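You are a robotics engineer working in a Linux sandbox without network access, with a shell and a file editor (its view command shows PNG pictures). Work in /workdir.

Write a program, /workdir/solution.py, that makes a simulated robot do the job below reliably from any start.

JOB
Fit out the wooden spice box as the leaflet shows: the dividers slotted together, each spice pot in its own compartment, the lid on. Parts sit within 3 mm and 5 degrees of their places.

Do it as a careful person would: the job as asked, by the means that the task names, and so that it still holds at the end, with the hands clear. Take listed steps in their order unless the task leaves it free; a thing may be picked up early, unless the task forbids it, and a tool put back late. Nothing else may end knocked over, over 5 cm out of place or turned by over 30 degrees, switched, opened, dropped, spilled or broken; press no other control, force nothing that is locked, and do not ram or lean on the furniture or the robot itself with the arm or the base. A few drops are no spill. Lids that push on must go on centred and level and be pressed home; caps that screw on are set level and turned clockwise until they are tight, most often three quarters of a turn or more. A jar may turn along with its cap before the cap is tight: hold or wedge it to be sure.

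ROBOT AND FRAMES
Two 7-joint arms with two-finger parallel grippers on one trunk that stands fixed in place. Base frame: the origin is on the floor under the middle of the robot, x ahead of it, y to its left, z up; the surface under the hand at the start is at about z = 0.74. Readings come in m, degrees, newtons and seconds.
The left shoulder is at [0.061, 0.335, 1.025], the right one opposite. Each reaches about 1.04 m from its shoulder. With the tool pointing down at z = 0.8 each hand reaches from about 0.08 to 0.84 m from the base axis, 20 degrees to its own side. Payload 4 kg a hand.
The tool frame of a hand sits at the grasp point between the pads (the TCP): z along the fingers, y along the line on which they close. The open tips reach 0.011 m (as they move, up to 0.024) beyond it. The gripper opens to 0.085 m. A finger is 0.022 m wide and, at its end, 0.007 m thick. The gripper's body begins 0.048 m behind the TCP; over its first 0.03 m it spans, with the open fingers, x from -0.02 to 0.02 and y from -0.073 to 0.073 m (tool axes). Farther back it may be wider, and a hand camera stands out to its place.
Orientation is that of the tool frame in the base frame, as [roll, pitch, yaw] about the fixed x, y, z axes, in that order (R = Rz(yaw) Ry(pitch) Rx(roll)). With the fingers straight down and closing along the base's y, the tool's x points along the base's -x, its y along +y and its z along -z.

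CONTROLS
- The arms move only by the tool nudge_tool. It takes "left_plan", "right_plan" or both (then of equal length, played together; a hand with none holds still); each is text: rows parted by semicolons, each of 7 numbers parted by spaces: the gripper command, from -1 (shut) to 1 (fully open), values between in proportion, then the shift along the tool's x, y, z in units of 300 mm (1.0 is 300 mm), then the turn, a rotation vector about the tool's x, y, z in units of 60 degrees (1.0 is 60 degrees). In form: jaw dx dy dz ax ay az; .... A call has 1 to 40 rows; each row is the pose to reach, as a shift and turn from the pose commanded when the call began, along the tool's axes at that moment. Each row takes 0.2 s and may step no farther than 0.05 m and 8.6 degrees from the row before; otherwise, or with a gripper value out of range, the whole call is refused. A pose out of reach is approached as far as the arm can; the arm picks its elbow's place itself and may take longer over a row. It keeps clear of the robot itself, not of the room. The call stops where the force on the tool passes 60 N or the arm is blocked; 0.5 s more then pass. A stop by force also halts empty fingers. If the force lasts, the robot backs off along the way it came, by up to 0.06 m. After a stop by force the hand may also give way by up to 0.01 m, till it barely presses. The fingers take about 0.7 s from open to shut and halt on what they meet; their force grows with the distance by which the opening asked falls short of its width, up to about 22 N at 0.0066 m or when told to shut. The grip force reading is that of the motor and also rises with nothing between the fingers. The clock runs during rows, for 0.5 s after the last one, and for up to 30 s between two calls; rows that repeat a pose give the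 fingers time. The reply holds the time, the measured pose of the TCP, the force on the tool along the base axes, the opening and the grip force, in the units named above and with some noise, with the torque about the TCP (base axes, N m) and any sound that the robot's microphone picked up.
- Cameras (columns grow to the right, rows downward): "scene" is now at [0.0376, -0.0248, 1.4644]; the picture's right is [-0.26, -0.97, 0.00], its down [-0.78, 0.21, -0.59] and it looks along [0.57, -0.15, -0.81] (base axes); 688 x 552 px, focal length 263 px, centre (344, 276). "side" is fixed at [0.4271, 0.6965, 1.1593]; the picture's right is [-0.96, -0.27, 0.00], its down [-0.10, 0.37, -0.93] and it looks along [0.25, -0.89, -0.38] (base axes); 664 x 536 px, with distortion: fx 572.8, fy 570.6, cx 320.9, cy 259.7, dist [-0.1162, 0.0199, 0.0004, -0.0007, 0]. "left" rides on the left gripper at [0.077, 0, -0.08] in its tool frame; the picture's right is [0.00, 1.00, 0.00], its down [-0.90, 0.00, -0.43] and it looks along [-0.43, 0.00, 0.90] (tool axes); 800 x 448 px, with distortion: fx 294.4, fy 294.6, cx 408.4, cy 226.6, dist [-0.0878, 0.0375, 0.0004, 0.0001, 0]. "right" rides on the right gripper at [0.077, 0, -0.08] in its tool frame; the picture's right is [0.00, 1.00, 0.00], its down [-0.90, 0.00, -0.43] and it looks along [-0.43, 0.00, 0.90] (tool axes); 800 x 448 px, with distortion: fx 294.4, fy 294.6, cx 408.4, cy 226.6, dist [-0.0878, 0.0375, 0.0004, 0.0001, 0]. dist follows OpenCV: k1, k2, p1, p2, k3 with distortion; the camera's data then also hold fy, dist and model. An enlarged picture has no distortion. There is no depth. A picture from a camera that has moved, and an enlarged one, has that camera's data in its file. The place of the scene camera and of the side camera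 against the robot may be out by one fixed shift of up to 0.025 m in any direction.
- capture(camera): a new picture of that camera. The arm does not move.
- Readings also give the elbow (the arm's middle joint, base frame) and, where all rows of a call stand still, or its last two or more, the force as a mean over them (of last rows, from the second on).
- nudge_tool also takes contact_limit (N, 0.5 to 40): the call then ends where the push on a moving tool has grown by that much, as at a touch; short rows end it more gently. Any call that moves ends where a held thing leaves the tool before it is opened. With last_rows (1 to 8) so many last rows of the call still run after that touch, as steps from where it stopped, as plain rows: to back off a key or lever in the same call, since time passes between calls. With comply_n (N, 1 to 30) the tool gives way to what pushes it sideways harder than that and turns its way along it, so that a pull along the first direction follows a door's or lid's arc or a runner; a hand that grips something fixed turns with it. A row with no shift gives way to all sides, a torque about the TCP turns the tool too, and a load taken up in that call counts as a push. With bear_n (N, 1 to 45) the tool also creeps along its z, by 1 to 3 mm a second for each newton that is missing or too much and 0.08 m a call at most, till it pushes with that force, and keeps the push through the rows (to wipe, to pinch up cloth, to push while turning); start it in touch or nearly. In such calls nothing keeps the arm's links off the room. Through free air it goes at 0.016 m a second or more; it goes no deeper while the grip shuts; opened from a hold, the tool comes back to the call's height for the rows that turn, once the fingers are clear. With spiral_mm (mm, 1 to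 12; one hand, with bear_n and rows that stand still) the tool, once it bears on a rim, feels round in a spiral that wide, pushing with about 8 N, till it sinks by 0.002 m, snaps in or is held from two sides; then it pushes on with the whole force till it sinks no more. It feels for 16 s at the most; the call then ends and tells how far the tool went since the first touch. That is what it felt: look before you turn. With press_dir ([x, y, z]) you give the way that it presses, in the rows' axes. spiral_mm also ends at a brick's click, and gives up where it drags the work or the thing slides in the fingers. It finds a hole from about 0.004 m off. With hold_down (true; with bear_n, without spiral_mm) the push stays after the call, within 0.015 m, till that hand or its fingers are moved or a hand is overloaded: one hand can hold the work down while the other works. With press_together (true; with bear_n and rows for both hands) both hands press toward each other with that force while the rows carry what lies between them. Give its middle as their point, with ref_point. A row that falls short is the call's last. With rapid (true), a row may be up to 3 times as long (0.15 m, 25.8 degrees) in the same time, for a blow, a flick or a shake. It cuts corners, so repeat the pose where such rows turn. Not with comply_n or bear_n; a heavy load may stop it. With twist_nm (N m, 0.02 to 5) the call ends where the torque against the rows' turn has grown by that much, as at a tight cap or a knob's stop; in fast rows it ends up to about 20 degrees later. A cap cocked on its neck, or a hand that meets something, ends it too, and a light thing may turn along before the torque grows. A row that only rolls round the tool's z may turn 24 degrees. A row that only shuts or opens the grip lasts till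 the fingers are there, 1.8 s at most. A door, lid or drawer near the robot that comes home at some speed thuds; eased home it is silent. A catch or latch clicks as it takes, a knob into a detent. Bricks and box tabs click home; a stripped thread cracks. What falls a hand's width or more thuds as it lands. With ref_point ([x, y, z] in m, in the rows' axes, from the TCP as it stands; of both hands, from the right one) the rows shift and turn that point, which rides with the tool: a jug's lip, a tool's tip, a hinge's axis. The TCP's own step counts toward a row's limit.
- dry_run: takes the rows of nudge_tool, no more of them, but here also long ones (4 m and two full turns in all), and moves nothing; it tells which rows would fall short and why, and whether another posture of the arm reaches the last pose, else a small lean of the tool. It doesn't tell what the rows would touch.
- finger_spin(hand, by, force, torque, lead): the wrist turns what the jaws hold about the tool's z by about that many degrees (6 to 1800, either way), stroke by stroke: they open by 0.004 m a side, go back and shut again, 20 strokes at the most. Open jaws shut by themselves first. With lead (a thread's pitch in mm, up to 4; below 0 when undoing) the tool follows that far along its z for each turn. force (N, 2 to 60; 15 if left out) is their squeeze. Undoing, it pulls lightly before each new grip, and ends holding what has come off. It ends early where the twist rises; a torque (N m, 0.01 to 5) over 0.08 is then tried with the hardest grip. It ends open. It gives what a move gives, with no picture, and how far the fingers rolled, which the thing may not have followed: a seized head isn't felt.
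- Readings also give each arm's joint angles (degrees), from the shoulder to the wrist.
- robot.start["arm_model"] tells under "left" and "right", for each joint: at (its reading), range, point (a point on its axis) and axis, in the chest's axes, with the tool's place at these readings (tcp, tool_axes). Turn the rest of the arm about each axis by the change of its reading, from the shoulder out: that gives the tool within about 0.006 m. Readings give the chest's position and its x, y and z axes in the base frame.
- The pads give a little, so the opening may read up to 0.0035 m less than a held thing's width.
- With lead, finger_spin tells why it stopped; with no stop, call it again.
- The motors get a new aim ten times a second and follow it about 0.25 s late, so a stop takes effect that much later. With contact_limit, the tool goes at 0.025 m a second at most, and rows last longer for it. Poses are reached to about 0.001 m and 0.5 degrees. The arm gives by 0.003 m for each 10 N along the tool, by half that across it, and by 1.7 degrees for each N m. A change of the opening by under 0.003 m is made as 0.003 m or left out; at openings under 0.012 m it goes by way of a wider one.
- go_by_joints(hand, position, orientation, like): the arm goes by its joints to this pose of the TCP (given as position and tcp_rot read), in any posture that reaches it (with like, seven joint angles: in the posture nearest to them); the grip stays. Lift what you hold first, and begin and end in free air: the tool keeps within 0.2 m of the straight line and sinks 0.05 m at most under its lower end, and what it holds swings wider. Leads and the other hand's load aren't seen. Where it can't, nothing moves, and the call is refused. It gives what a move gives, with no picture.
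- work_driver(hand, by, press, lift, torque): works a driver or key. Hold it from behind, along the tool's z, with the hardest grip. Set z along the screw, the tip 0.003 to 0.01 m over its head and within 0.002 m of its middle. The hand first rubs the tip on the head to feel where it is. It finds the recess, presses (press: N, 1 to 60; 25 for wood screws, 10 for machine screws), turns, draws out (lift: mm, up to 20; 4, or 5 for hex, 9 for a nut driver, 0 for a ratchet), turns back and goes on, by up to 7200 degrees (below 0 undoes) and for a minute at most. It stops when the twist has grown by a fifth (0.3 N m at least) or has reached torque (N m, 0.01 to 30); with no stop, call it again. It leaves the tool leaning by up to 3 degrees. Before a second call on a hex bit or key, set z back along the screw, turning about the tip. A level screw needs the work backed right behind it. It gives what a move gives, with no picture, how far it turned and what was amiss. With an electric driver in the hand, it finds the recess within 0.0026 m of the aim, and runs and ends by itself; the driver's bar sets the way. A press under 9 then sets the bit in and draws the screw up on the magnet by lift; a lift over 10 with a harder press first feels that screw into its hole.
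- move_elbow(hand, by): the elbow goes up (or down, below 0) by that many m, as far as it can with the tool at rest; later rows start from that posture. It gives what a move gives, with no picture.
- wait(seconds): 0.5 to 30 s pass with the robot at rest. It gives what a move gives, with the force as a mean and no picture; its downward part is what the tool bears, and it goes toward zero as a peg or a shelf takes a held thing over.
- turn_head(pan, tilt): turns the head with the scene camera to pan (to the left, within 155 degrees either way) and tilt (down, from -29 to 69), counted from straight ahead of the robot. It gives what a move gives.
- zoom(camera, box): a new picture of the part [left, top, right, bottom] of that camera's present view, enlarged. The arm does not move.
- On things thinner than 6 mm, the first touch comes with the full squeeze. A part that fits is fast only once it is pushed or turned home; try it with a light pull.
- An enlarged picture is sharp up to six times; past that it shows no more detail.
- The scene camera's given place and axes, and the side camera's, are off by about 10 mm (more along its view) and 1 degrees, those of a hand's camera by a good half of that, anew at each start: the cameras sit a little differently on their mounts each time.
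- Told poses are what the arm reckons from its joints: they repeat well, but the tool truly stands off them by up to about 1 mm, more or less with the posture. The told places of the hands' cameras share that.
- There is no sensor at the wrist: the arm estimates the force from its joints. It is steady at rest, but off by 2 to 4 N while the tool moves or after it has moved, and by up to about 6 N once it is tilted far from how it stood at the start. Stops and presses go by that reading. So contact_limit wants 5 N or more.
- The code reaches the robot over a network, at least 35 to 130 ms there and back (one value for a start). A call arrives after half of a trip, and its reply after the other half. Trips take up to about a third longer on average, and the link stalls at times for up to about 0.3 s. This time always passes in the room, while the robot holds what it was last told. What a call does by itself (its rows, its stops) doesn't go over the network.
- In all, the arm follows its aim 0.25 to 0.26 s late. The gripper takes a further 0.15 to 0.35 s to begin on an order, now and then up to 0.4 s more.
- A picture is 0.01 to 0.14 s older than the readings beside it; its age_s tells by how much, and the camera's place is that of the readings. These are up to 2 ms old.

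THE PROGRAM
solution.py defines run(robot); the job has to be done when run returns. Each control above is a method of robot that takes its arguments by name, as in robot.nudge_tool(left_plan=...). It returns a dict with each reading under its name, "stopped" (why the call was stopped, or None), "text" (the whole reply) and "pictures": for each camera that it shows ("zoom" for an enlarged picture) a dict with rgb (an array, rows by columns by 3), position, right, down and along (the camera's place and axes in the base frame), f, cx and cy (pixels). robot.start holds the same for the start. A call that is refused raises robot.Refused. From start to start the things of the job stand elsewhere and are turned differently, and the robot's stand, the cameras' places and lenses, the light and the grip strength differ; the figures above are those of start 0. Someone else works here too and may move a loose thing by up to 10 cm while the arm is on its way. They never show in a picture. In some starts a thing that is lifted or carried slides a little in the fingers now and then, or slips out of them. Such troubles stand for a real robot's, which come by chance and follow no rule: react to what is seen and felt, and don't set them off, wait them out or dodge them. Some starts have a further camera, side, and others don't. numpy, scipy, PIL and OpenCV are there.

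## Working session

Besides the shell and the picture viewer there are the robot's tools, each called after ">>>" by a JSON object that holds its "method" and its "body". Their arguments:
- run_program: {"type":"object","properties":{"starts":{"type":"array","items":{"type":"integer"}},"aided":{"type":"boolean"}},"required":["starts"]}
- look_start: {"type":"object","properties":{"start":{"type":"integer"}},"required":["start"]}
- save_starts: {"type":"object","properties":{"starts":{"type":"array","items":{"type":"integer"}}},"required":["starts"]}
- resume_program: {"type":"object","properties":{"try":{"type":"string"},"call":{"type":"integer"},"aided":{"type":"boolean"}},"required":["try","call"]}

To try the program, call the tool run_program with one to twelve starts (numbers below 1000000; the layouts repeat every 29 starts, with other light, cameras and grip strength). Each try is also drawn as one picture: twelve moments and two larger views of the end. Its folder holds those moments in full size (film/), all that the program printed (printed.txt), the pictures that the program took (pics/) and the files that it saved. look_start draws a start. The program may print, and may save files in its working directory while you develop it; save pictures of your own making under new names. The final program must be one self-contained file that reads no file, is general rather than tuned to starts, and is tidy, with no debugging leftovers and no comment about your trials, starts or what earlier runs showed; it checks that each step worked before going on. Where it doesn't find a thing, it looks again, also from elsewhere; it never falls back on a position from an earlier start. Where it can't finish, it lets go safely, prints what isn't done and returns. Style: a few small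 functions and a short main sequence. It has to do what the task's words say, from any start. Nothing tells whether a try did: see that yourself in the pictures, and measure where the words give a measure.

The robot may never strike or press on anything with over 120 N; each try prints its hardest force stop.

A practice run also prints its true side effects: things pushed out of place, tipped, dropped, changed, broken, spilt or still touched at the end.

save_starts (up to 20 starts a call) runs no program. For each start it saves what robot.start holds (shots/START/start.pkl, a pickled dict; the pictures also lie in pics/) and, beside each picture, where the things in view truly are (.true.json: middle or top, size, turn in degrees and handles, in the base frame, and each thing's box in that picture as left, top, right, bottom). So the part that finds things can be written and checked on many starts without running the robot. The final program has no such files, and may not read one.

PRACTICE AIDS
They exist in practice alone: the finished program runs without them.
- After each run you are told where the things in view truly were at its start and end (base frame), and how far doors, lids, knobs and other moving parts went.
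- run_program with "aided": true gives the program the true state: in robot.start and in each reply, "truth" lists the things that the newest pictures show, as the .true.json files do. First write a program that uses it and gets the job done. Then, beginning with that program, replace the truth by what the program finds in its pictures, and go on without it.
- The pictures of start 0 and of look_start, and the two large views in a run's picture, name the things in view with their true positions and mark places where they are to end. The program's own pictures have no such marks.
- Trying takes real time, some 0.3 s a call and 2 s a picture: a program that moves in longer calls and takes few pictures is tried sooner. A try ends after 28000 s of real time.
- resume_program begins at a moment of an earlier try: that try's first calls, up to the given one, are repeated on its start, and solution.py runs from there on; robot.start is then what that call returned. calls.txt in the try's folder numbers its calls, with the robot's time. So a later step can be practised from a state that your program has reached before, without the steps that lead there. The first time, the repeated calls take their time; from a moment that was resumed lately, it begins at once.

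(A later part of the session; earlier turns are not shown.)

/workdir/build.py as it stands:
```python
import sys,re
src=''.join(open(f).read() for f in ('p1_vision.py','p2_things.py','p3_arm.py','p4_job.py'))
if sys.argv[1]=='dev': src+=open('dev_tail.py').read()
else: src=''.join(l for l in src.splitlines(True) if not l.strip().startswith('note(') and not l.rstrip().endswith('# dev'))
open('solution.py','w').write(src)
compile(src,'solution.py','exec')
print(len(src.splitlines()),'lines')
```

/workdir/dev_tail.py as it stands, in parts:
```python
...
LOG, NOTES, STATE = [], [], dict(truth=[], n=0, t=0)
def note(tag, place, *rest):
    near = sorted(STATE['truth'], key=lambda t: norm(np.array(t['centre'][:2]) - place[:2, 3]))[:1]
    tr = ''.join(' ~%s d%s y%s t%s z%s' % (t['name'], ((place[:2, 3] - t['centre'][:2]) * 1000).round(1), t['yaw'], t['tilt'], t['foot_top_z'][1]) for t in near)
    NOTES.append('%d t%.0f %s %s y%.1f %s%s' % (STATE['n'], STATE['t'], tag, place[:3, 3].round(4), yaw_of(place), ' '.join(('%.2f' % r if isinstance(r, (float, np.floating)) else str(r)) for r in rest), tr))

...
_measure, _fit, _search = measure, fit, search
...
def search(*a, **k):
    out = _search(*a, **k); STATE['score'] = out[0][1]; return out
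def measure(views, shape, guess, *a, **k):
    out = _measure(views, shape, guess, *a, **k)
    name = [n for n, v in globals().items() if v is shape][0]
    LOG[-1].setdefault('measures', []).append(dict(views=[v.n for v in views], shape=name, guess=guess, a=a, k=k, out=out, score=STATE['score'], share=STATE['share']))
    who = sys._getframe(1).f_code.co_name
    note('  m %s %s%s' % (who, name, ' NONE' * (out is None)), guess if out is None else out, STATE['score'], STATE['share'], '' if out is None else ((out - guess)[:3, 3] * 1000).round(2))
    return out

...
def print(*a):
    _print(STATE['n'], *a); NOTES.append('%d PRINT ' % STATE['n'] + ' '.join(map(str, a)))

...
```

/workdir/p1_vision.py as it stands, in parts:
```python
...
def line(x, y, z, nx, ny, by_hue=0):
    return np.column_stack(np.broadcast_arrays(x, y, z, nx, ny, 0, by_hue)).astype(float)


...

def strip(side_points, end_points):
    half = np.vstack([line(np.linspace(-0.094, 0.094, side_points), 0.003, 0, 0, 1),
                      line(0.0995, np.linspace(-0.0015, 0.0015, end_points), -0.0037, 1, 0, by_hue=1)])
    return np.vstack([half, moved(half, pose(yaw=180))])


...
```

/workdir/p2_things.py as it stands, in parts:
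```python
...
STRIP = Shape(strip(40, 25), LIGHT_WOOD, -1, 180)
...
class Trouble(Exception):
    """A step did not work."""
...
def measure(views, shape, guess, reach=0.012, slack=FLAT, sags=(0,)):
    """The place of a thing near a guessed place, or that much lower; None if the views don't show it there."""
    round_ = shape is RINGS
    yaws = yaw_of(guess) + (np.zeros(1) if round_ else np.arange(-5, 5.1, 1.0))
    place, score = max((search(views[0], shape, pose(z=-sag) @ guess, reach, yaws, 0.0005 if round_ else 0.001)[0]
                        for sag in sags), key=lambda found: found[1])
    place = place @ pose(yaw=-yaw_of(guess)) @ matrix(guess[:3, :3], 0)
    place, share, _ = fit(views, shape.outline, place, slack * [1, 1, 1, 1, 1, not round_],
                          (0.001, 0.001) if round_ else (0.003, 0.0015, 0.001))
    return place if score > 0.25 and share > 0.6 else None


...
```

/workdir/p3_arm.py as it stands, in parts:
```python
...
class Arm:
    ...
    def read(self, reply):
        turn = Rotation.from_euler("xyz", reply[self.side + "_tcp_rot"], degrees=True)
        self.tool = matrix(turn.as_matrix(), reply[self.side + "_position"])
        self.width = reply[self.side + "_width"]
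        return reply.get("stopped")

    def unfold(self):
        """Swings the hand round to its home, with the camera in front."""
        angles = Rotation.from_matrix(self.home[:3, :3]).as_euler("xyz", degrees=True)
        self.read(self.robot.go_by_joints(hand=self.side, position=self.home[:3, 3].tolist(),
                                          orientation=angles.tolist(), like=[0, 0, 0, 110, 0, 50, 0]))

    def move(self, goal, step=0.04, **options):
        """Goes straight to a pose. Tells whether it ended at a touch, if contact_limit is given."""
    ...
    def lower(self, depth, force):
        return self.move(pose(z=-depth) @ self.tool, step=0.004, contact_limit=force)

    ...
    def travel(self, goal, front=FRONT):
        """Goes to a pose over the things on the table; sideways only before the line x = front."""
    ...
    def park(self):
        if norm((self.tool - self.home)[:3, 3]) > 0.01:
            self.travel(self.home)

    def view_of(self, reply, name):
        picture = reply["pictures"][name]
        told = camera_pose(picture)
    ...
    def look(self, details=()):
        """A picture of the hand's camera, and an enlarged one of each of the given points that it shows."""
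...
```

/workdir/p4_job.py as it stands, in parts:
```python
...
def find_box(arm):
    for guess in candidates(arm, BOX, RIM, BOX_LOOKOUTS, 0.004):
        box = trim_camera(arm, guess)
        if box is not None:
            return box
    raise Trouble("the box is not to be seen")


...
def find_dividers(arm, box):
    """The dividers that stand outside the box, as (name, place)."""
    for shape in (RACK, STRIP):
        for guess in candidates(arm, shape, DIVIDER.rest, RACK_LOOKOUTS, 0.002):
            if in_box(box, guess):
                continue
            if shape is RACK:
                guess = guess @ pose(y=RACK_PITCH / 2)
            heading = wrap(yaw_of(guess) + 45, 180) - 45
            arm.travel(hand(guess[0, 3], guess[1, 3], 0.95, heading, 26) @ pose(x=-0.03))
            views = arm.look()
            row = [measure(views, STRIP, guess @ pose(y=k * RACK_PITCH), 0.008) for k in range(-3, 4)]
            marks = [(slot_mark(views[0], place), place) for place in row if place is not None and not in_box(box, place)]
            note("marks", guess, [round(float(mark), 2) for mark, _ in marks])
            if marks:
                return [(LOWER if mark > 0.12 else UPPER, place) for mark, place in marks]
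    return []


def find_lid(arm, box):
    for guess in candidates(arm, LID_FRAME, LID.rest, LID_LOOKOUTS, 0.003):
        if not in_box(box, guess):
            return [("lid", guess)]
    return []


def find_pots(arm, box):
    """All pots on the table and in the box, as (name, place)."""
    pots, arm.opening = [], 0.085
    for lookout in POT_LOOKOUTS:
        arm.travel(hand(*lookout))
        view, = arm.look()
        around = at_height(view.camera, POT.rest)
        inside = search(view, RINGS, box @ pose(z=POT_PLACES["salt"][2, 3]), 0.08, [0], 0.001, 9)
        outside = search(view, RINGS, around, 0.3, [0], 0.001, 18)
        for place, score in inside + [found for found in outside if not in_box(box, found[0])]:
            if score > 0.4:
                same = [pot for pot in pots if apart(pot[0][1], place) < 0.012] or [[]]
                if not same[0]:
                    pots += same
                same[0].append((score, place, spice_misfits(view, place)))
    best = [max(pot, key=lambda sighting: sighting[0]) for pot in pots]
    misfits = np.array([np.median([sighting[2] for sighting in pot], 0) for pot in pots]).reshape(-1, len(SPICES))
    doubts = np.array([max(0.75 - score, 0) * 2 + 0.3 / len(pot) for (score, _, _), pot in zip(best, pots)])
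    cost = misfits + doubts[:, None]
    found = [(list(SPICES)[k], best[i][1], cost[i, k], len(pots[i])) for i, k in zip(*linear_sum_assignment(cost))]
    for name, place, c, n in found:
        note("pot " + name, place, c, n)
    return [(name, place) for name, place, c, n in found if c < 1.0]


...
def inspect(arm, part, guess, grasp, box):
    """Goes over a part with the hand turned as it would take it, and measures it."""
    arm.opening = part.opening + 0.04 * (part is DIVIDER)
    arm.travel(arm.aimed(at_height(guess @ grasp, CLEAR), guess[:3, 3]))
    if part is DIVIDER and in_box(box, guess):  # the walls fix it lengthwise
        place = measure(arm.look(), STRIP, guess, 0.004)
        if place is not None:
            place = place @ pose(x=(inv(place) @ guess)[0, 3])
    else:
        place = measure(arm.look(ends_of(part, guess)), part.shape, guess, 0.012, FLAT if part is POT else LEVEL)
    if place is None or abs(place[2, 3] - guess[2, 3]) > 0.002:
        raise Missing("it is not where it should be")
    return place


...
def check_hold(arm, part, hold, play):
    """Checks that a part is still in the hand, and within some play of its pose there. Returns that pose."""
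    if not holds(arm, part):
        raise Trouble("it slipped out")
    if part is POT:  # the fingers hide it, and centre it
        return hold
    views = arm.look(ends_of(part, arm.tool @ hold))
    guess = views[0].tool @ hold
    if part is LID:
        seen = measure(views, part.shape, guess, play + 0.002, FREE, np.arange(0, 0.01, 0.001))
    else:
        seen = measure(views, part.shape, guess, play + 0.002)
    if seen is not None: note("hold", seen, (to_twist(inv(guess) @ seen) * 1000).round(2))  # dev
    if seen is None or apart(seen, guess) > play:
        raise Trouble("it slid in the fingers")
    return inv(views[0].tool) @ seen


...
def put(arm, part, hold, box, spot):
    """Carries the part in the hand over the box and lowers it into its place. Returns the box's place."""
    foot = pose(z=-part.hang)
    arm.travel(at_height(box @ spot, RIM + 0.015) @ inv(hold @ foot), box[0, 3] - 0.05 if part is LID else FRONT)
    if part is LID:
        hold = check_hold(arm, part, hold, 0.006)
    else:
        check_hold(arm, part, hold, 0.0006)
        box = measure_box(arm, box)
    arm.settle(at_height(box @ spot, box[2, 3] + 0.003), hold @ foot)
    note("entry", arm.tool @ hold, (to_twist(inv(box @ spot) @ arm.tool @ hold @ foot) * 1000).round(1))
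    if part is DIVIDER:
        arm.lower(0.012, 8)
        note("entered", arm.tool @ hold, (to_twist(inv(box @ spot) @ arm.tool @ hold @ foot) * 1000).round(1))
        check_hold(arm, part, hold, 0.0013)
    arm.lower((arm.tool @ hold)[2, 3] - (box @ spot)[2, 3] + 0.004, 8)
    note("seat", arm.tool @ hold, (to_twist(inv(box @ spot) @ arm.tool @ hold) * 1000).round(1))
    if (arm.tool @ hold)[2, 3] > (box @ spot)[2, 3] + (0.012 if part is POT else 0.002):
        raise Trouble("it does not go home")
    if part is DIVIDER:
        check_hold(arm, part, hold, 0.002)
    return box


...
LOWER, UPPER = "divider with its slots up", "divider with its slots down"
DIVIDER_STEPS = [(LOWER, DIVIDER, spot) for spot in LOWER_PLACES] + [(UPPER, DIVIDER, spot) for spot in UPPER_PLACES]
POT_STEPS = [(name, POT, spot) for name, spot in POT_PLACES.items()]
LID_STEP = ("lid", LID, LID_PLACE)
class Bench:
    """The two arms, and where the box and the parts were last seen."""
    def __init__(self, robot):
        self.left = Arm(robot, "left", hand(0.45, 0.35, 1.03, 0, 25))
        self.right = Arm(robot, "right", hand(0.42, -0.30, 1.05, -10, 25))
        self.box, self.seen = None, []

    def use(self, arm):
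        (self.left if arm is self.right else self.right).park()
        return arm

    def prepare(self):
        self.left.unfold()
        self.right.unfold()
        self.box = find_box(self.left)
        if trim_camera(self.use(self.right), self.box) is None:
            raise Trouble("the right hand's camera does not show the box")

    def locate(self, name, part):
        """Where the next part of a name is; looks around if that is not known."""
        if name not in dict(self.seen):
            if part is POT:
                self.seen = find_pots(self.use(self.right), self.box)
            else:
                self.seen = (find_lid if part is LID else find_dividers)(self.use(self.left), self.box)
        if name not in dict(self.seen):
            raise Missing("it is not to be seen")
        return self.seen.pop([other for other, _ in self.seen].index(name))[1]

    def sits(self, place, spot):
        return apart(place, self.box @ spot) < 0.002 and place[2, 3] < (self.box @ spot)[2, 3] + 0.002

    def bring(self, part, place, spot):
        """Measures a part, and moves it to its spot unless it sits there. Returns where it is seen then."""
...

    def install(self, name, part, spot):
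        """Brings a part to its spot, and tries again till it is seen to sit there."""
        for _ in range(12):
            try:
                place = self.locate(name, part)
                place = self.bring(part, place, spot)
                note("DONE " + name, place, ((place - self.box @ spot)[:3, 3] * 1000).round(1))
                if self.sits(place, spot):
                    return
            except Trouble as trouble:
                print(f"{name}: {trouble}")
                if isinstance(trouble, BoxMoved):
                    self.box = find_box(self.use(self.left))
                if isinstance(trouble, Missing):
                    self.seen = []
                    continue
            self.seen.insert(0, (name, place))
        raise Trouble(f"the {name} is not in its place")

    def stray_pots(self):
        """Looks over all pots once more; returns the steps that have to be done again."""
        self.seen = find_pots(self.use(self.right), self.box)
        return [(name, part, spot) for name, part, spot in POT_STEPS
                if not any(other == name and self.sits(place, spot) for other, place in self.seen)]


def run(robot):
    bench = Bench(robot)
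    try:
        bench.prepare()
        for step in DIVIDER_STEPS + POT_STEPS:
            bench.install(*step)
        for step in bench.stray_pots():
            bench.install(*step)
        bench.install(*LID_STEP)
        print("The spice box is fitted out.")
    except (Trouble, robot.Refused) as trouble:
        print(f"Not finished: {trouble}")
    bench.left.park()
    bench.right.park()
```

```bash
cd /workdir && python3 - <<'EOF'
s=open('p1_vision.py').read()
s=s.replace('''def strip(side_points, end_points):
    half = np.vstack([line(np.linspace(-0.094, 0.094, side_points), 0.003, 0, 0, 1),
                      line(0.0995, np.linspace(-0.0015, 0.0015, end_points), -0.0037, 1, 0, by_hue=1)])''','''def strip(side_points, end_points, end_x=0.0995, end_z=-0.0036):
    half = np.vstack([line(np.linspace(-0.094, 0.094, side_points), 0.003, 0, 0, 1),
                      line(end_x, np.linspace(-0.0015, 0.0015, end_points), end_z, 1, 0, by_hue=1)])''')
open('p1_vision.py','w').write(s)

s=open('p2_things.py').read()
s=s.replace('''RINGS = ''','''HELD_STRIP = STRIP._replace(outline=strip(40, 25, 0.0972, 0))  # from near by, the top of the end's bevel shows
SEATED_STRIP = STRIP._replace(outline=strip(40, 0))
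RINGS = ''',1)
s=s.replace('''    return place if score > 0.25 and share > 0.6 else None''','''    return place if (score > 0.3 and share > 0.4 if round_ else score > 0.15 and share > 0.6) else None''')
open('p2_things.py','w').write(s)

s=open('p3_arm.py').read()
s=s.replace('''        self.width = reply[self.side + "_width"]
''','''        self.width = reply[self.side + "_width"]
        self.twisted = abs(reply[self.side + "_joint angles"][2]) > 30
''')
s=s.replace('''        """Swings the hand round to its home, with the camera in front."""
        angles = Rotation.from_matrix(self.home[:3, :3]).as_euler("xyz", degrees=True)
        self.read(self.robot.go_by_joints(hand=self.side, position=self.home[:3, 3].tolist(),
                                          orientation=angles.tolist(), like=[0, 0, 0, 110, 0, 50, 0]))
''','''        """Swings the arm into its plain posture, with the hand at home and the camera in front."""
        angles = Rotation.from_matrix(self.home[:3, :3]).as_euler("xyz", degrees=True)
        try:
            self.read(self.robot.go_by_joints(hand=self.side, position=self.home[:3, 3].tolist(),
                                              orientation=angles.tolist(), like=[0, 0, 0, 110, 0, 50, 0]))
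        except self.robot.Refused:
            self.move(self.home)
''')
s=s.replace('''            self.travel(self.home)
''','''            self.travel(self.home)
        if self.twisted:
            self.unfold()
''')
open('p3_arm.py','w').write(s)

s=open('p4_job.py').read()
s=s.replace('''measure(arm.look(), STRIP, guess, 0.004)''','''measure(arm.look(), SEATED_STRIP, guess, 0.004)''')
s=s.replace('''        seen = measure(views, part.shape, guess, play + 0.002)
''','''        seen = measure(views, HELD_STRIP, guess, play + 0.002)
''')
s=s.replace('''        arm.lower(0.012, 8)
        note("entered"''','''        if arm.lower(0.012, 8):
            raise Trouble("it catches on the rim")
        note("entered"''')
s=s.replace('''    """The dividers that stand outside the box, as (name, place)."""''','''    """The places of the dividers that stand outside the box, by name."""''')
s=s.replace('''                return [(LOWER if mark > 0.12 else UPPER, place) for mark, place in marks]
    return []''','''                return {LOWER: [place for mark, place in marks if mark > 0.12],
                        UPPER: [place for mark, place in marks if mark <= 0.12]}
    return {}''')
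s=s.replace('''            return [("lid", guess)]
    return []''','''            return {"lid": [guess]}
    return {}''')
s=s.replace('''    """All pots on the table and in the box, as (name, place)."""''','''    """The places of the pots that stand on the table and in the box, by name."""''')
s=s.replace('''    return [(name, place) for name, place, c, n in found if c < 1.0]''','''    return {name: [place] for name, place, c, n in found if c < 1.0}''')
a=s.index('    def use(self, arm):'); b=s.index('    def prepare')
s=s[:a]+'''    def use(self, arm):
        (self.left if arm is self.right else self.right).park()
        if arm.twisted:
            arm.park()
        return arm

'''+s[b:]
s=s.replace('self.box, self.seen = None, []','self.box, self.seen = None, {}')
s=s.replace('if name not in dict(self.seen):','if not self.seen.get(name):')
s=s.replace('''        return self.seen.pop([other for other, _ in self.seen].index(name))[1]''','''        return self.seen[name][0]''')
a=s.index('    def install(self')
s=s[:a]+'''    def install(self, name, part, spot):
        """Brings a part to its spot, and tries again till it is seen to sit there."""
        for _ in range(12):
            try:
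                self.seen[name][0] = place = self.bring(part, self.locate(name, part), spot)
                note("DONE " + name, place, ((place - self.box @ spot)[:3, 3] * 1000).round(1))
                if self.sits(place, spot):
                    del self.seen[name][0]
                    return
            except Trouble as trouble:
                print(f"{name}: {trouble}")
                if isinstance(trouble, Missing):
                    self.seen = {}
                if isinstance(trouble, BoxMoved):
                    self.box = find_box(self.use(self.left))
        raise Trouble(f"the {name} is not in its place")

    def stray_pots(self):
        """Looks over all pots once more; returns the steps that have to be done again."""
        self.seen = find_pots(self.use(self.right), self.box)
        return [(name, part, spot) for name, part, spot in POT_STEPS
                if not any(self.sits(place, spot) for place in self.seen.get(name, ()))]

    def clear_away(self):
        for arm in (self.left, self.right):
            try:
                arm.park()
            except Trouble as trouble:
                print(trouble)


def run(robot):
    bench = Bench(robot)
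    try:
        bench.prepare()
        for step in DIVIDER_STEPS + POT_STEPS:
            bench.install(*step)
        for step in bench.stray_pots():
            bench.install(*step)
        bench.install(*LID_STEP)
        print("The spice box is fitted out.")
    except (Trouble, robot.Refused) as trouble:
        print(f"Not finished: {trouble}")
    bench.clear_away()
'''
open('p4_job.py','w').write(s)
s=open('dev_tail.py').read()
s=s.replace("out = _search(*a, **k); STATE['score'] = out[0][1]; return out","out = _search(*a, **k); STATE['score'] = max(STATE.get('score', 0), out[0][1]); return out")
s=s.replace("    out = _measure(views","    STATE['score'] = 0\n    out = _measure(views")
open('dev_tail.py','w').write(s)
EOF
python3 build.py dev
```

```text
826 lines
```

>>> {"method": "run_program", "body": {"starts": [20,0,16,23,28,8,26,17,21,6,3,7], "aided": true}}

```text
start 20: the program ran to its end; ended at 694 s after 472 calls; force stops 0; side effects: none; picture: runs/014_start20/film.png
truly, at the start (base frame, m): spice box middle [0.589, -0.026, 0.774], turned -90.0 degrees; slotted divider middle [0.355, 0.199, 0.77], turned -85.0 degrees; slotted divider middle [0.389, 0.201, 0.77], turned -85.0 degrees; slotted divider middle [0.423, 0.204, 0.77], turned -85.0 degrees; slotted divider middle [0.457, 0.207, 0.77], turned -85.0 degrees; turmeric pot middle [0.67, -0.308, 0.765], turned -177.0 degrees; chilli pot middle [0.402, -0.261, 0.765], turned 72.0 degrees; coriander pot middle [0.514, -0.177, 0.765], turned -93.0 degrees; cardamom pot middle [0.411, -0.403, 0.765], turned -28.0 degrees; salt pot middle [0.6, -0.388, 0.765], turned 55.0 degrees; mustard pot middle [0.495, -0.261, 0.765], turned 176.0 degrees; cumin pot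 middle [0.686, -0.223, 0.765], turned -92.0 degrees; rock salt pot middle [0.708, -0.455, 0.765], turned 91.0 degrees; mace pot middle [0.364, 0.037, 0.765], turned 117.0 degrees; glazed lid middle [0.768, 0.252, 0.758], turned 23.0 degrees; divider rest middle [0.406, 0.203, 0.752], turned -85.0 degrees
truly, at the end (base frame, m): spice box middle [0.589, -0.026, 0.774], turned -90.0 degrees; slotted divider middle [0.589, -0.059, 0.768], turned 0.0 degrees; slotted divider middle [0.622, -0.026, 0.768], turned -90.0 degrees; slotted divider middle [0.589, 0.007, 0.768], turned 0.0 degrees; slotted divider middle [0.556, -0.025, 0.768], turned -90.0 degrees; turmeric pot middle [0.656, 0.04, 0.774], turned -162.0 degrees; chilli pot middle [0.656, -0.025, 0.774], turned 125.0 degrees; coriander pot middle [0.655, -0.091, 0.774], turned -93.0 degrees; cardamom pot middle [0.59, 0.041, 0.774], turned 37.0 degrees; salt pot middle [0.59, -0.027, 0.774], turned 80.0 degrees; mustard pot middle [0.589, -0.092, 0.774], turned -174.0 degrees; cumin pot middle [0.525, 0.04, 0.774], turned -72.0 degrees; rock salt pot middle [0.523, -0.025, 0.774], turned 132.0 degrees; mace pot middle [0.523, -0.091, 0.774], turned 93.0 degrees; glazed lid middle [0.59, -0.026, 0.82], turned 0.0 degrees; green mould lid middle [0.5, 0.44, 0.75], turned -90.0 degrees
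160 divider with its slots down: it slid in the fingers
234 chilli: the right arm stopped: stopped in row 7 (right hand): the held thing left the tool; the commanded pose is now the measured one
395 mace: the right arm stopped: stopped in row 4 (right hand): the held thing left the tool; the commanded pose is now the measured one
397 mace: it is not where it should be
471 The spice box is fitted out.
calls 472 robot s 693.8 real s 606

start 0: the program ran to its end; ended at 898 s after 663 calls; force stops 0; side effects: none; picture: runs/014_start0/film.png
truly, at the start (base frame, m): spice box middle [0.702, -0.076, 0.774], turned -87.0 degrees; slotted divider middle [0.519, 0.191, 0.77], turned -89.0 degrees; slotted divider middle [0.553, 0.192, 0.77], turned -89.0 degrees; slotted divider middle [0.587, 0.192, 0.77], turned -89.0 degrees; slotted divider middle [0.621, 0.193, 0.77], turned -89.0 degrees; turmeric pot middle [0.671, -0.496, 0.765], turned -29.0 degrees; chilli pot middle [0.796, -0.31, 0.765], turned 17.0 degrees; coriander pot middle [0.459, -0.44, 0.765], turned -89.0 degrees; cardamom pot middle [0.723, -0.41, 0.765], turned 80.0 degrees; salt pot middle [0.622, -0.339, 0.765], turned -52.0 degrees; mustard pot middle [0.656, -0.244, 0.765], turned 29.0 degrees; cumin pot middle [0.49, -0.04, 0.765], turned -83.0 degrees; rock salt pot middle [0.477, -0.159, 0.765], turned 159.0 degrees; mace pot middle [0.583, -0.482, 0.765], turned 131.0 degrees; glazed lid middle [0.865, 0.191, 0.758], turned -97.0 degrees; divider rest middle [0.57, 0.192, 0.752], turned -89.0 degrees
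truly, at the end (base frame, m): spice box middle [0.703, -0.076, 0.774], turned -87.0 degrees; slotted divider middle [0.704, -0.109, 0.768], turned 2.0 degrees; slotted divider middle [0.736, -0.074, 0.768], turned -87.0 degrees; slotted divider middle [0.701, -0.043, 0.768], turned 2.0 degrees; slotted divider middle [0.67, -0.077, 0.768], turned -87.0 degrees; turmeric pot middle [0.766, -0.005, 0.774], turned 12.0 degrees; chilli pot middle [0.77, -0.072, 0.774], turned 41.0 degrees; coriander pot middle [0.772, -0.139, 0.774], turned -47.0 degrees; cardamom pot middle [0.7, -0.009, 0.774], turned 102.0 degrees; salt pot middle [0.704, -0.077, 0.774], turned -39.0 degrees; mustard pot middle [0.706, -0.141, 0.774], turned 38.0 degrees; cumin pot middle [0.634, -0.011, 0.774], turned -87.0 degrees; rock salt pot middle [0.637, -0.078, 0.774], turned 157.0 degrees; mace pot middle [0.641, -0.144, 0.774], turned 156.0 degrees; glazed lid middle [0.703, -0.075, 0.82], turned -88.0 degrees; green mould lid middle [0.6, 0.39, 0.75], turned -90.0 degrees
61 divider with its slots up: it slid in the fingers
120 divider with its slots up: it slid in the fingers
205 divider with its slots down: it slid in the fingers
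228 divider with its slots down: it slid in the fingers
329 chilli: the right arm stopped: stopped in row 5 (right hand): the held thing left the tool; the commanded pose is now the measured one
331 chilli: it is not where it should be
350 chilli: it has moved
552 mace: the right arm stopped: stopped in row 6 (right hand): the held thing left the tool; the commanded pose is now the measured one
570 mace: the right arm stopped: stopped in row 4 (right hand): the held thing left the tool; the commanded pose is now the measured one
662 The spice box is fitted out.
calls 663 robot s 897.7 real s 772

start 16: the program ran to its end; ended at 712 s after 505 calls; force stops 0; side effects: none; picture: runs/014_start16/film.png
truly, at the start (base frame, m): spice box middle [0.59, -0.03, 0.774], turned -90.0 degrees; slotted divider middle [0.406, 0.227, 0.77], turned -103.0 degrees; slotted divider middle [0.439, 0.22, 0.77], turned -103.0 degrees; slotted divider middle [0.472, 0.212, 0.77], turned -103.0 degrees; slotted divider middle [0.505, 0.205, 0.77], turned -103.0 degrees; turmeric pot middle [0.801, -0.391, 0.765], turned -18.0 degrees; chilli pot middle [0.31, -0.214, 0.765], turned 66.0 degrees; coriander pot middle [0.396, -0.283, 0.765], turned -100.0 degrees; cardamom pot middle [0.471, -0.47, 0.765], turned 97.0 degrees; salt pot middle [0.583, -0.283, 0.765], turned 123.0 degrees; mustard pot middle [0.502, -0.19, 0.765], turned -25.0 degrees; cumin pot middle [0.671, -0.475, 0.765], turned -3.0 degrees; rock salt pot middle [0.706, -0.188, 0.765], turned 7.0 degrees; mace pot middle [0.411, -0.02, 0.765], turned -58.0 degrees; glazed lid middle [0.771, 0.26, 0.758], turned -94.0 degrees; divider rest middle [0.455, 0.216, 0.752], turned -103.0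 degrees
truly, at the end (base frame, m): spice box middle [0.59, -0.03, 0.774], turned -90.0 degrees; slotted divider middle [0.59, 0.003, 0.768], turned 0.0 degrees; slotted divider middle [0.557, -0.03, 0.768], turned -90.0 degrees; slotted divider middle [0.59, -0.063, 0.768], turned 0.0 degrees; slotted divider middle [0.623, -0.03, 0.768], turned -90.0 degrees; turmeric pot middle [0.656, 0.037, 0.774], turned 8.0 degrees; chilli pot middle [0.656, -0.03, 0.774], turned 116.0 degrees; coriander pot middle [0.657, -0.096, 0.774], turned -58.0 degrees; cardamom pot middle [0.591, 0.036, 0.774], turned 171.0 degrees; salt pot middle [0.59, -0.029, 0.774], turned 138.0 degrees; mustard pot middle [0.59, -0.095, 0.774], turned -20.0 degrees; cumin pot middle [0.524, 0.035, 0.774], turned 43.0 degrees; rock salt pot middle [0.525, -0.029, 0.774], turned 17.0 degrees; mace pot middle [0.525, -0.094, 0.774], turned -68.0 degrees; glazed lid middle [0.591, -0.03, 0.82], turned -90.0 degrees; green mould lid middle [0.5, 0.44, 0.75], turned -90.0 degrees
58 divider with its slots up: it slid in the fingers
88 divider with its slots up: it does not go home
328 cardamom: the right arm stopped: stopped in row 7 (right hand): the held thing left the tool; the commanded pose is now the measured one
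332 cardamom: it is not where it should be
504 The spice box is fitted out.
calls 505 robot s 711.5 real s 619

start 23: the program ran to its end; ended at 623 s after 445 calls; force stops 0; side effects: none; picture: runs/014_start23/film.png
truly, at the start (base frame, m): spice box middle [0.565, -0.086, 0.774], turned 4.0 degrees; slotted divider middle [0.561, 0.153, 0.77], turned -60.0 degrees; slotted divider middle [0.59, 0.17, 0.77], turned -60.0 degrees; slotted divider middle [0.62, 0.187, 0.77], turned -60.0 degrees; slotted divider middle [0.649, 0.204, 0.77], turned -60.0 degrees; turmeric pot middle [0.746, -0.469, 0.765], turned 73.0 degrees; chilli pot middle [0.497, -0.469, 0.765], turned -168.0 degrees; coriander pot middle [0.734, -0.164, 0.765], turned -170.0 degrees; cardamom pot middle [0.736, -0.3, 0.765], turned -69.0 degrees; salt pot middle [0.615, -0.335, 0.765], turned 28.0 degrees; mustard pot middle [0.478, -0.301, 0.765], turned -14.0 degrees; cumin pot middle [0.873, -0.469, 0.765], turned 40.0 degrees; rock salt pot middle [0.752, -0.064, 0.765], turned 145.0 degrees; mace pot middle [0.724, -0.378, 0.765], turned 86.0 degrees; glazed lid middle [0.871, 0.21, 0.758], turned -78.0 degrees; divider rest middle [0.605, 0.178, 0.752], turned -60.0 degrees
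truly, at the end (base frame, m): spice box middle [0.565, -0.086, 0.774], turned 4.0 degrees; slotted divider middle [0.568, -0.119, 0.768], turned 4.0 degrees; slotted divider middle [0.599, -0.084, 0.768], turned -86.0 degrees; slotted divider middle [0.563, -0.054, 0.768], turned 4.0 degrees; slotted divider middle [0.533, -0.089, 0.768], turned -86.0 degrees; turmeric pot middle [0.627, -0.016, 0.774], turned 106.0 degrees; chilli pot middle [0.631, -0.081, 0.774], turned -124.0 degrees; coriander pot middle [0.636, -0.146, 0.774], turned -166.0 degrees; cardamom pot middle [0.561, -0.019, 0.774], turned -50.0 degrees; salt pot middle [0.566, -0.087, 0.774], turned 42.0 degrees; mustard pot middle [0.571, -0.153, 0.774], turned 10.0 degrees; cumin pot middle [0.496, -0.025, 0.774], turned 80.0 degrees; rock salt pot middle [0.499, -0.09, 0.774], turned 149.0 degrees; mace pot middle [0.504, -0.156, 0.774], turned 105.0 degrees; glazed lid middle [0.566, -0.087, 0.82], turned -86.0 degrees; green mould lid middle [0.6, 0.39, 0.75], turned -90.0 degrees
285 salt: it has moved
444 The spice box is fitted out.
calls 445 robot s 622.6 real s 536

start 28: the program ran to its end; ended at 583 s after 395 calls; force stops 0; side effects: none; picture: runs/014_start28/film.png
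truly, at the start (base frame, m): spice box middle [0.607, -0.005, 0.774], turned 91.0 degrees; slotted divider middle [0.466, 0.256, 0.77], turned -78.0 degrees; slotted divider middle [0.499, 0.263, 0.77], turned -78.0 degrees; slotted divider middle [0.533, 0.271, 0.77], turned -78.0 degrees; slotted divider middle [0.566, 0.278, 0.77], turned -78.0 degrees; turmeric pot middle [0.606, -0.269, 0.765], turned 3.0 degrees; chilli pot middle [0.814, -0.385, 0.765], turned -56.0 degrees; coriander pot middle [0.384, -0.083, 0.765], turned -71.0 degrees; cardamom pot middle [0.348, -0.191, 0.765], turned 132.0 degrees; salt pot middle [0.433, -0.386, 0.765], turned -28.0 degrees; mustard pot middle [0.537, -0.192, 0.765], turned -107.0 degrees; cumin pot middle [0.718, -0.275, 0.765], turned 97.0 degrees; rock salt pot middle [0.55, -0.448, 0.765], turned -172.0 degrees; mace pot middle [0.507, -0.275, 0.765], turned -158.0 degrees; glazed lid middle [0.762, 0.25, 0.758], turned 13.0 degrees; divider rest middle [0.516, 0.267, 0.752], turned -78.0 degrees
truly, at the end (base frame, m): spice box middle [0.607, -0.005, 0.774], turned 91.0 degrees; slotted divider middle [0.608, -0.038, 0.768], turned 1.0 degrees; slotted divider middle [0.64, -0.004, 0.768], turned -89.0 degrees; slotted divider middle [0.607, 0.028, 0.768], turned 1.0 degrees; slotted divider middle [0.574, -0.005, 0.768], turned -89.0 degrees; turmeric pot middle [0.673, 0.062, 0.774], turned 18.0 degrees; chilli pot middle [0.674, -0.005, 0.774], turned -36.0 degrees; coriander pot middle [0.675, -0.07, 0.774], turned -66.0 degrees; cardamom pot middle [0.607, 0.061, 0.774], turned 178.0 degrees; salt pot middle [0.608, -0.004, 0.774], turned 28.0 degrees; mustard pot middle [0.609, -0.07, 0.774],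 turned -101.0 degrees; cumin pot middle [0.541, 0.061, 0.774], turned 117.0 degrees; rock salt pot middle [0.542, -0.005, 0.774], turned -131.0 degrees; mace pot middle [0.543, -0.072, 0.774], turned -148.0 degrees; glazed lid middle [0.607, -0.006, 0.82], turned 1.0 degrees; green mould lid middle [0.5, 0.44, 0.75], turned -90.0 degrees
394 The spice box is fitted out.
calls 395 robot s 582.6 real s 513

start 8: the program ran to its end; ended at 712 s after 525 calls; force stops 0; side effects: none; picture: runs/014_start8/film.png
truly, at the start (base frame, m): spice box middle [0.656, 0.022, 0.774], turned -92.0 degrees; slotted divider middle [0.537, 0.315, 0.77], turned -84.0 degrees; slotted divider middle [0.57, 0.318, 0.77], turned -84.0 degrees; slotted divider middle [0.604, 0.322, 0.77], turned -84.0 degrees; slotted divider middle [0.638, 0.325, 0.77], turned -84.0 degrees; turmeric pot middle [0.406, -0.098, 0.765], turned 159.0 degrees; chilli pot middle [0.915, -0.322, 0.765], turned -93.0 degrees; coriander pot middle [0.474, 0.067, 0.765], turned -59.0 degrees; cardamom pot middle [0.727, -0.332, 0.765], turned -1.0 degrees; salt pot middle [0.633, -0.333, 0.765], turned -125.0 degrees; mustard pot middle [0.634, -0.138, 0.765], turned -73.0 degrees; cumin pot middle [0.745, -0.156, 0.765], turned -154.0 degrees; rock salt pot middle [0.75, -0.242, 0.765], turned 111.0 degrees; mace pot middle [0.469, -0.234, 0.765], turned -118.0 degrees; glazed lid middle [0.822, 0.306, 0.758], turned -87.0 degrees; divider rest middle [0.587, 0.32, 0.752], turned -84.0 degrees
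truly, at the end (base frame, m): spice box middle [0.656, 0.022, 0.774], turned -92.0 degrees; slotted divider middle [0.655, -0.011, 0.768], turned -2.0 degrees; slotted divider middle [0.689, 0.021, 0.768], turned -91.0 degrees; slotted divider middle [0.656, 0.056, 0.768], turned -2.0 degrees; slotted divider middle [0.623, 0.023, 0.768], turned -91.0 degrees; turmeric pot middle [0.724, 0.087, 0.774], turned 168.0 degrees; chilli pot middle [0.722, 0.021, 0.774], turned -79.0 degrees; coriander pot middle [0.72, -0.046, 0.774], turned -71.0 degrees; cardamom pot middle [0.659, 0.089, 0.774], turned 18.0 degrees; salt pot middle [0.655, 0.023, 0.774], turned -106.0 degrees; mustard pot middle [0.653, -0.044, 0.774], turned -70.0 degrees; cumin pot middle [0.593, 0.092, 0.774], turned -142.0 degrees; rock salt pot middle [0.59, 0.025, 0.774], turned 124.0 degrees; mace pot middle [0.589, -0.041, 0.774], turned -96.0 degrees; glazed lid middle [0.656, 0.022, 0.82], turned -91.0 degrees; divider rest middle [0.587, 0.32, 0.752], turned -84.0 degrees
147 divider with its slots down: it slid in the fingers
193 turmeric: it is not to be seen
205 turmeric: it is not to be seen
217 turmeric: it is not to be seen
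229 turmeric: it is not to be seen
241 turmeric: it is not to be seen
253 turmeric: it is not to be seen
477 cumin: it is not where it should be
524 The spice box is fitted out.
calls 525 robot s 711.7 real s 626

start 26: the program ran to its end; ended at 643 s after 470 calls; force stops 0; side effects: none; picture: runs/014_start26/film.png
truly, at the start (base frame, m): spice box middle [0.707, 0.035, 0.774], turned 1.0 degrees; slotted divider middle [0.507, 0.265, 0.77], turned -77.0 degrees; slotted divider middle [0.54, 0.273, 0.77], turned -77.0 degrees; slotted divider middle [0.573, 0.28, 0.77], turned -77.0 degrees; slotted divider middle [0.606, 0.288, 0.77], turned -77.0 degrees; turmeric pot middle [0.522, -0.076, 0.765], turned -28.0 degrees; chilli pot middle [0.805, -0.237, 0.765], turned 15.0 degrees; coriander pot middle [0.77, -0.16, 0.765], turned 89.0 degrees; cardamom pot middle [0.705, -0.372, 0.765], turned 72.0 degrees; salt pot middle [0.41, -0.124, 0.765], turned -29.0 degrees; mustard pot middle [0.506, 0.082, 0.765], turned 128.0 degrees; cumin pot middle [0.681, -0.223, 0.765], turned -70.0 degrees; rock salt pot middle [0.478, -0.271, 0.765], turned -28.0 degrees; mace pot middle [0.598, -0.308, 0.765], turned 82.0 degrees; glazed lid middle [0.877, 0.282, 0.758], turned 173.0 degrees; divider rest middle [0.556, 0.277, 0.752], turned -77.0 degrees
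truly, at the end (base frame, m): spice box middle [0.707, 0.035, 0.774], turned 1.0 degrees; slotted divider middle [0.708, 0.002, 0.768], turned 1.0 degrees; slotted divider middle [0.74, 0.036, 0.768], turned -88.0 degrees; slotted divider middle [0.706, 0.068, 0.768], turned 1.0 degrees; slotted divider middle [0.674, 0.034, 0.768], turned -89.0 degrees; turmeric pot middle [0.772, 0.103, 0.774], turned -17.0 degrees; chilli pot middle [0.773, 0.037, 0.774], turned 26.0 degrees; coriander pot middle [0.775, -0.029, 0.774], turned 96.0 degrees; cardamom pot middle [0.705, 0.101, 0.774], turned 99.0 degrees; salt pot middle [0.707, 0.036, 0.774], turned -13.0 degrees; mustard pot middle [0.709, -0.031, 0.774], turned 119.0 degrees; cumin pot middle [0.643, 0.101, 0.774], turned -59.0 degrees; rock salt pot middle [0.643, 0.033, 0.774], turned -2.0 degrees; mace pot middle [0.643, -0.033, 0.774], turned 93.0 degrees; glazed lid middle [0.707, 0.034, 0.82], turned -178.0 degrees; divider rest middle [0.556, 0.277, 0.752], turned -77.0 degrees
331 cumin: it has moved
469 The spice box is fitted out.
calls 470 robot s 642.7 real s 562

start 17: the program ran to its end; ended at 605 s after 436 calls; force stops 0; side effects: none; picture: runs/014_start17/film.png
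truly, at the start (base frame, m): spice box middle [0.635, -0.021, 0.774], turned -83.0 degrees; slotted divider middle [0.439, 0.305, 0.77], turned -126.0 degrees; slotted divider middle [0.466, 0.285, 0.77], turned -126.0 degrees; slotted divider middle [0.493, 0.264, 0.77], turned -126.0 degrees; slotted divider middle [0.521, 0.244, 0.77], turned -126.0 degrees; turmeric pot middle [0.628, -0.351, 0.765], turned 122.0 degrees; chilli pot middle [0.713, -0.418, 0.765], turned 177.0 degrees; coriander pot middle [0.528, -0.214, 0.765], turned 73.0 degrees; cardamom pot middle [0.729, -0.273, 0.765], turned -57.0 degrees; salt pot middle [0.51, -0.393, 0.765], turned 62.0 degrees; mustard pot middle [0.801, 0.049, 0.765], turned -92.0 degrees; cumin pot middle [0.4, -0.027, 0.765], turned 11.0 degrees; rock salt pot middle [0.611, -0.212, 0.765], turned 179.0 degrees; mace pot middle [0.371, -0.209, 0.765], turned 98.0 degrees; glazed lid middle [0.838, 0.298, 0.758], turned -104.0 degrees; divider rest middle [0.48, 0.274, 0.752], turned -126.0 degrees
truly, at the end (base frame, m): spice box middle [0.635, -0.021, 0.774], turned -83.0 degrees; slotted divider middle [0.631, 0.012, 0.768], turned 7.0 degrees; slotted divider middle [0.602, -0.024, 0.768], turned -84.0 degrees; slotted divider middle [0.638, -0.053, 0.768], turned 6.0 degrees; slotted divider middle [0.668, -0.017, 0.768], turned -84.0 degrees; turmeric pot middle [0.694, 0.053, 0.774], turned 143.0 degrees; chilli pot middle [0.7, -0.013, 0.774], turned -158.0 degrees; coriander pot middle [0.709, -0.078, 0.774], turned 74.0 degrees; cardamom pot middle [0.626, 0.045, 0.774], turned -40.0 degrees; salt pot middle [0.636, -0.021, 0.774], turned 98.0 degrees; mustard pot middle [0.643, -0.086, 0.774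], turned -105.0 degrees; cumin pot middle [0.562, 0.037, 0.774], turned 7.0 degrees; rock salt pot middle [0.569, -0.028, 0.774], turned -169.0 degrees; mace pot middle [0.577, -0.094, 0.774], turned 135.0 degrees; glazed lid middle [0.636, -0.021, 0.82], turned -84.0 degrees; divider rest middle [0.479, 0.275, 0.752], turned -126.0 degrees
87 divider with its slots up: it slid in the fingers
434 The spice box is fitted out.
calls 436 robot s 605.2 real s 550

start 21: the program ran to its end; ended at 645 s after 479 calls; force stops 0; side effects: none; picture: runs/014_start21/film.png
truly, at the start (base frame, m): spice box middle [0.69, -0.03, 0.774], turned -90.0 degrees; slotted divider middle [0.559, 0.23, 0.77], turned -69.0 degrees; slotted divider middle [0.591, 0.242, 0.77], turned -69.0 degrees; slotted divider middle [0.623, 0.254, 0.77], turned -69.0 degrees; slotted divider middle [0.654, 0.267, 0.77], turned -69.0 degrees; turmeric pot middle [0.7, -0.199, 0.765], turned 88.0 degrees; chilli pot middle [0.647, -0.384, 0.765], turned -98.0 degrees; coriander pot middle [0.502, -0.002, 0.765], turned 72.0 degrees; cardamom pot middle [0.508, -0.248, 0.765], turned -159.0 degrees; salt pot middle [0.785, -0.216, 0.765], turned -2.0 degrees; mustard pot middle [0.67, -0.299, 0.765], turned 37.0 degrees; cumin pot middle [0.498, -0.111, 0.765], turned 175.0 degrees; rock salt pot middle [0.781, -0.303, 0.765], turned -121.0 degrees; mace pot middle [0.737, -0.45, 0.765], turned -52.0 degrees; glazed lid middle [0.905, 0.262, 0.758], turned 69.0 degrees; divider rest middle [0.607, 0.248, 0.752], turned -69.0 degrees
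truly, at the end (base frame, m): spice box middle [0.69, -0.03, 0.774], turned -90.0 degrees; slotted divider middle [0.69, -0.063, 0.768], turned 0.0 degrees; slotted divider middle [0.723, -0.03, 0.768], turned -90.0 degrees; slotted divider middle [0.69, 0.003, 0.768], turned 0.0 degrees; slotted divider middle [0.657, -0.03, 0.768], turned -90.0 degrees; turmeric pot middle [0.757, 0.036, 0.774], turned 98.0 degrees; chilli pot middle [0.757, -0.03, 0.774], turned -78.0 degrees; coriander pot middle [0.757, -0.095, 0.774], turned 62.0 degrees; cardamom pot middle [0.691, 0.037, 0.774], turned -150.0 degrees; salt pot middle [0.691, -0.03, 0.774], turned 8.0 degrees; mustard pot middle [0.691, -0.096, 0.774], turned 46.0 degrees; cumin pot middle [0.625, 0.038, 0.774], turned -170.0 degrees; rock salt pot middle [0.624, -0.031, 0.774], turned -106.0 degrees; mace pot middle [0.625, -0.095, 0.774], turned -22.0 degrees; glazed lid middle [0.69, -0.03, 0.82], turned 90.0 degrees; green mould lid middle [0.6, 0.44, 0.75], turned -90.0 degrees
120 divider with its slots down: it slid in the fingers
147 divider with its slots down: it slid in the fingers
356 cumin: it has moved
477 The spice box is fitted out.
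calls 479 robot s 644.9 real s 562

start 6: the program ran to its end; ended at 585 s after 421 calls; force stops 0; side effects: none; picture: runs/014_start6/film.png
truly, at the start (base frame, m): spice box middle [0.59, -0.03, 0.774], turned -90.0 degrees; slotted divider middle [0.462, 0.281, 0.77], turned -120.0 degrees; slotted divider middle [0.492, 0.264, 0.77], turned -120.0 degrees; slotted divider middle [0.521, 0.247, 0.77], turned -120.0 degrees; slotted divider middle [0.55, 0.229, 0.77], turned -120.0 degrees; turmeric pot middle [0.432, -0.331, 0.765], turned -150.0 degrees; chilli pot middle [0.667, -0.272, 0.765], turned -89.0 degrees; coriander pot middle [0.421, -0.014, 0.765], turned 105.0 degrees; cardamom pot middle [0.575, -0.422, 0.765], turned -13.0 degrees; salt pot middle [0.38, -0.124, 0.765], turned 81.0 degrees; mustard pot middle [0.542, -0.209, 0.765], turned -129.0 degrees; cumin pot middle [0.748, -0.097, 0.765], turned 11.0 degrees; rock salt pot middle [0.741, -0.014, 0.765], turned 79.0 degrees; mace pot middle [0.414, -0.21, 0.765], turned -176.0 degrees; glazed lid middle [0.768, 0.245, 0.758], turned -120.0 degrees; divider rest middle [0.506, 0.255, 0.752], turned -120.0 degrees
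truly, at the end (base frame, m): spice box middle [0.59, -0.03, 0.774], turned -90.0 degrees; slotted divider middle [0.59, 0.003, 0.768], turned 0.0 degrees; slotted divider middle [0.557, -0.03, 0.768], turned -90.0 degrees; slotted divider middle [0.59, -0.063, 0.768], turned 0.0 degrees; slotted divider middle [0.623, -0.03, 0.768], turned -90.0 degrees; turmeric pot middle [0.656, 0.037, 0.774], turned -100.0 degrees; chilli pot middle [0.657, -0.03, 0.774], turned -74.0 degrees; coriander pot middle [0.657, -0.096, 0.774], turned 89.0 degrees; cardamom pot middle [0.591, 0.036, 0.774], turned 21.0 degrees; salt pot middle [0.59, -0.03, 0.774], turned 107.0 degrees; mustard pot middle [0.591, -0.096, 0.774], turned -124.0 degrees; cumin pot middle [0.525, 0.036, 0.774], turned 22.0 degrees; rock salt pot middle [0.524, -0.03, 0.774], turned 84.0 degrees; mace pot middle [0.524, -0.096, 0.774], turned -140.0 degrees; glazed lid middle [0.59, -0.03, 0.82], turned 179.0 degrees; green mould lid middle [0.5, 0.44, 0.75], turned -90.0 degrees
420 The spice box is fitted out.
calls 421 robot s 584.5 real s 511

start 3: the program ran to its end; ended at 666 s after 474 calls; force stops 0; side effects: none; picture: runs/014_start3/film.png
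truly, at the start (base frame, m): spice box middle [0.64, 0.02, 0.774], turned -90.0 degrees; slotted divider middle [0.599, 0.303, 0.77], turned -64.0 degrees; slotted divider middle [0.63, 0.318, 0.77], turned -64.0 degrees; slotted divider middle [0.66, 0.333, 0.77], turned -64.0 degrees; slotted divider middle [0.691, 0.348, 0.77], turned -64.0 degrees; turmeric pot middle [0.328, -0.161, 0.765], turned 95.0 degrees; chilli pot middle [0.728, -0.248, 0.765], turned -128.0 degrees; coriander pot middle [0.553, -0.212, 0.765], turned -10.0 degrees; cardamom pot middle [0.794, -0.41, 0.765], turned -139.0 degrees; salt pot middle [0.56, -0.363, 0.765], turned 168.0 degrees; mustard pot middle [0.709, -0.142, 0.765], turned -113.0 degrees; cumin pot middle [0.43, -0.236, 0.765], turned -101.0 degrees; rock salt pot middle [0.797, -0.027, 0.765], turned -81.0 degrees; mace pot middle [0.453, -0.037, 0.765], turned -168.0 degrees; glazed lid middle [0.889, 0.313, 0.758], turned 166.0 degrees; divider rest middle [0.645, 0.326, 0.752], turned -64.0 degrees
truly, at the end (base frame, m): spice box middle [0.64, 0.02, 0.774], turned -90.0 degrees; slotted divider middle [0.64, -0.013, 0.768], turned 0.0 degrees; slotted divider middle [0.673, 0.02, 0.768], turned -90.0 degrees; slotted divider middle [0.639, 0.053, 0.768], turned 0.0 degrees; slotted divider middle [0.607, 0.02, 0.768], turned -90.0 degrees; turmeric pot middle [0.706, 0.087, 0.774], turned 131.0 degrees; chilli pot middle [0.706, 0.02, 0.774], turned -113.0 degrees; coriander pot middle [0.706, -0.045, 0.774], turned -9.0 degrees; cardamom pot middle [0.64, 0.087, 0.774], turned -108.0 degrees; salt pot middle [0.641, 0.02, 0.774], turned -172.0 degrees; mustard pot middle [0.641, -0.045, 0.774], turned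 -108.0 degrees; cumin pot middle [0.574, 0.087, 0.774], turned -61.0 degrees; rock salt pot middle [0.574, 0.02, 0.774], turned -70.0 degrees; mace pot middle [0.575, -0.045, 0.774], turned -174.0 degrees; glazed lid middle [0.64, 0.019, 0.82], turned 180.0 degrees; green mould lid middle [0.55, 0.49, 0.75], turned -90.0 degrees
157 divider with its slots down: it slid in the fingers
185 divider with its slots down: it slid in the fingers
443 lid: the left arm stopped: stopped in row 5 (left hand): the held thing left the tool; the commanded pose is now the measured one
472 The spice box is fitted out.
calls 474 robot s 666.3 real s 577

start 7: the program ran to its end; ended at 553 s after 392 calls; force stops 0; side effects: none; picture: runs/014_start7/film.png
truly, at the start (base frame, m): spice box middle [0.593, 0.02, 0.774], turned -89.0 degrees; slotted divider middle [0.485, 0.245, 0.77], turned -73.0 degrees; slotted divider middle [0.518, 0.255, 0.77], turned -73.0 degrees; slotted divider middle [0.55, 0.265, 0.77], turned -73.0 degrees; slotted divider middle [0.583, 0.275, 0.77], turned -73.0 degrees; turmeric pot middle [0.494, -0.182, 0.765], turned 70.0 degrees; chilli pot middle [0.726, -0.14, 0.765], turned -82.0 degrees; coriander pot middle [0.376, -0.151, 0.765], turned 126.0 degrees; cardamom pot middle [0.589, -0.347, 0.765], turned 25.0 degrees; salt pot middle [0.363, -0.32, 0.765], turned -68.0 degrees; mustard pot middle [0.694, -0.289, 0.765], turned 147.0 degrees; cumin pot middle [0.607, -0.224, 0.765], turned 159.0 degrees; rock salt pot middle [0.376, -0.236, 0.765], turned -98.0 degrees; mace pot middle [0.415, -0.038, 0.765], turned 51.0 degrees; glazed lid middle [0.803, 0.314, 0.758], turned 6.0 degrees; divider rest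 middle [0.534, 0.26, 0.752], turned -73.0 degrees
truly, at the end (base frame, m): spice box middle [0.594, 0.02, 0.774], turned -89.0 degrees; slotted divider middle [0.595, -0.013, 0.768], turned 1.0 degrees; slotted divider middle [0.627, 0.021, 0.768], turned -89.0 degrees; slotted divider middle [0.593, 0.053, 0.768], turned 1.0 degrees; slotted divider middle [0.561, 0.019, 0.768], turned -89.0 degrees; turmeric pot middle [0.658, 0.088, 0.774], turned 77.0 degrees; chilli pot middle [0.659, 0.02, 0.774], turned -74.0 degrees; coriander pot middle [0.661, -0.044, 0.774], turned 153.0 degrees; cardamom pot middle [0.593, 0.087, 0.774], turned 52.0 degrees; salt pot middle [0.592, 0.02, 0.774], turned -6.0 degrees; mustard pot middle [0.595, -0.046, 0.774], turned 163.0 degrees; cumin pot middle [0.526, 0.085, 0.774], turned 176.0 degrees; rock salt pot middle [0.528, 0.018, 0.774], turned -47.0 degrees; mace pot middle [0.53, -0.048, 0.774], turned 47.0 degrees; glazed lid middle [0.595, 0.019, 0.82], turned 1.0 degrees; divider rest middle [0.533, 0.26, 0.752], turned -73.0 degrees
391 The spice box is fitted out.
calls 392 robot s 552.6 real s 482
```

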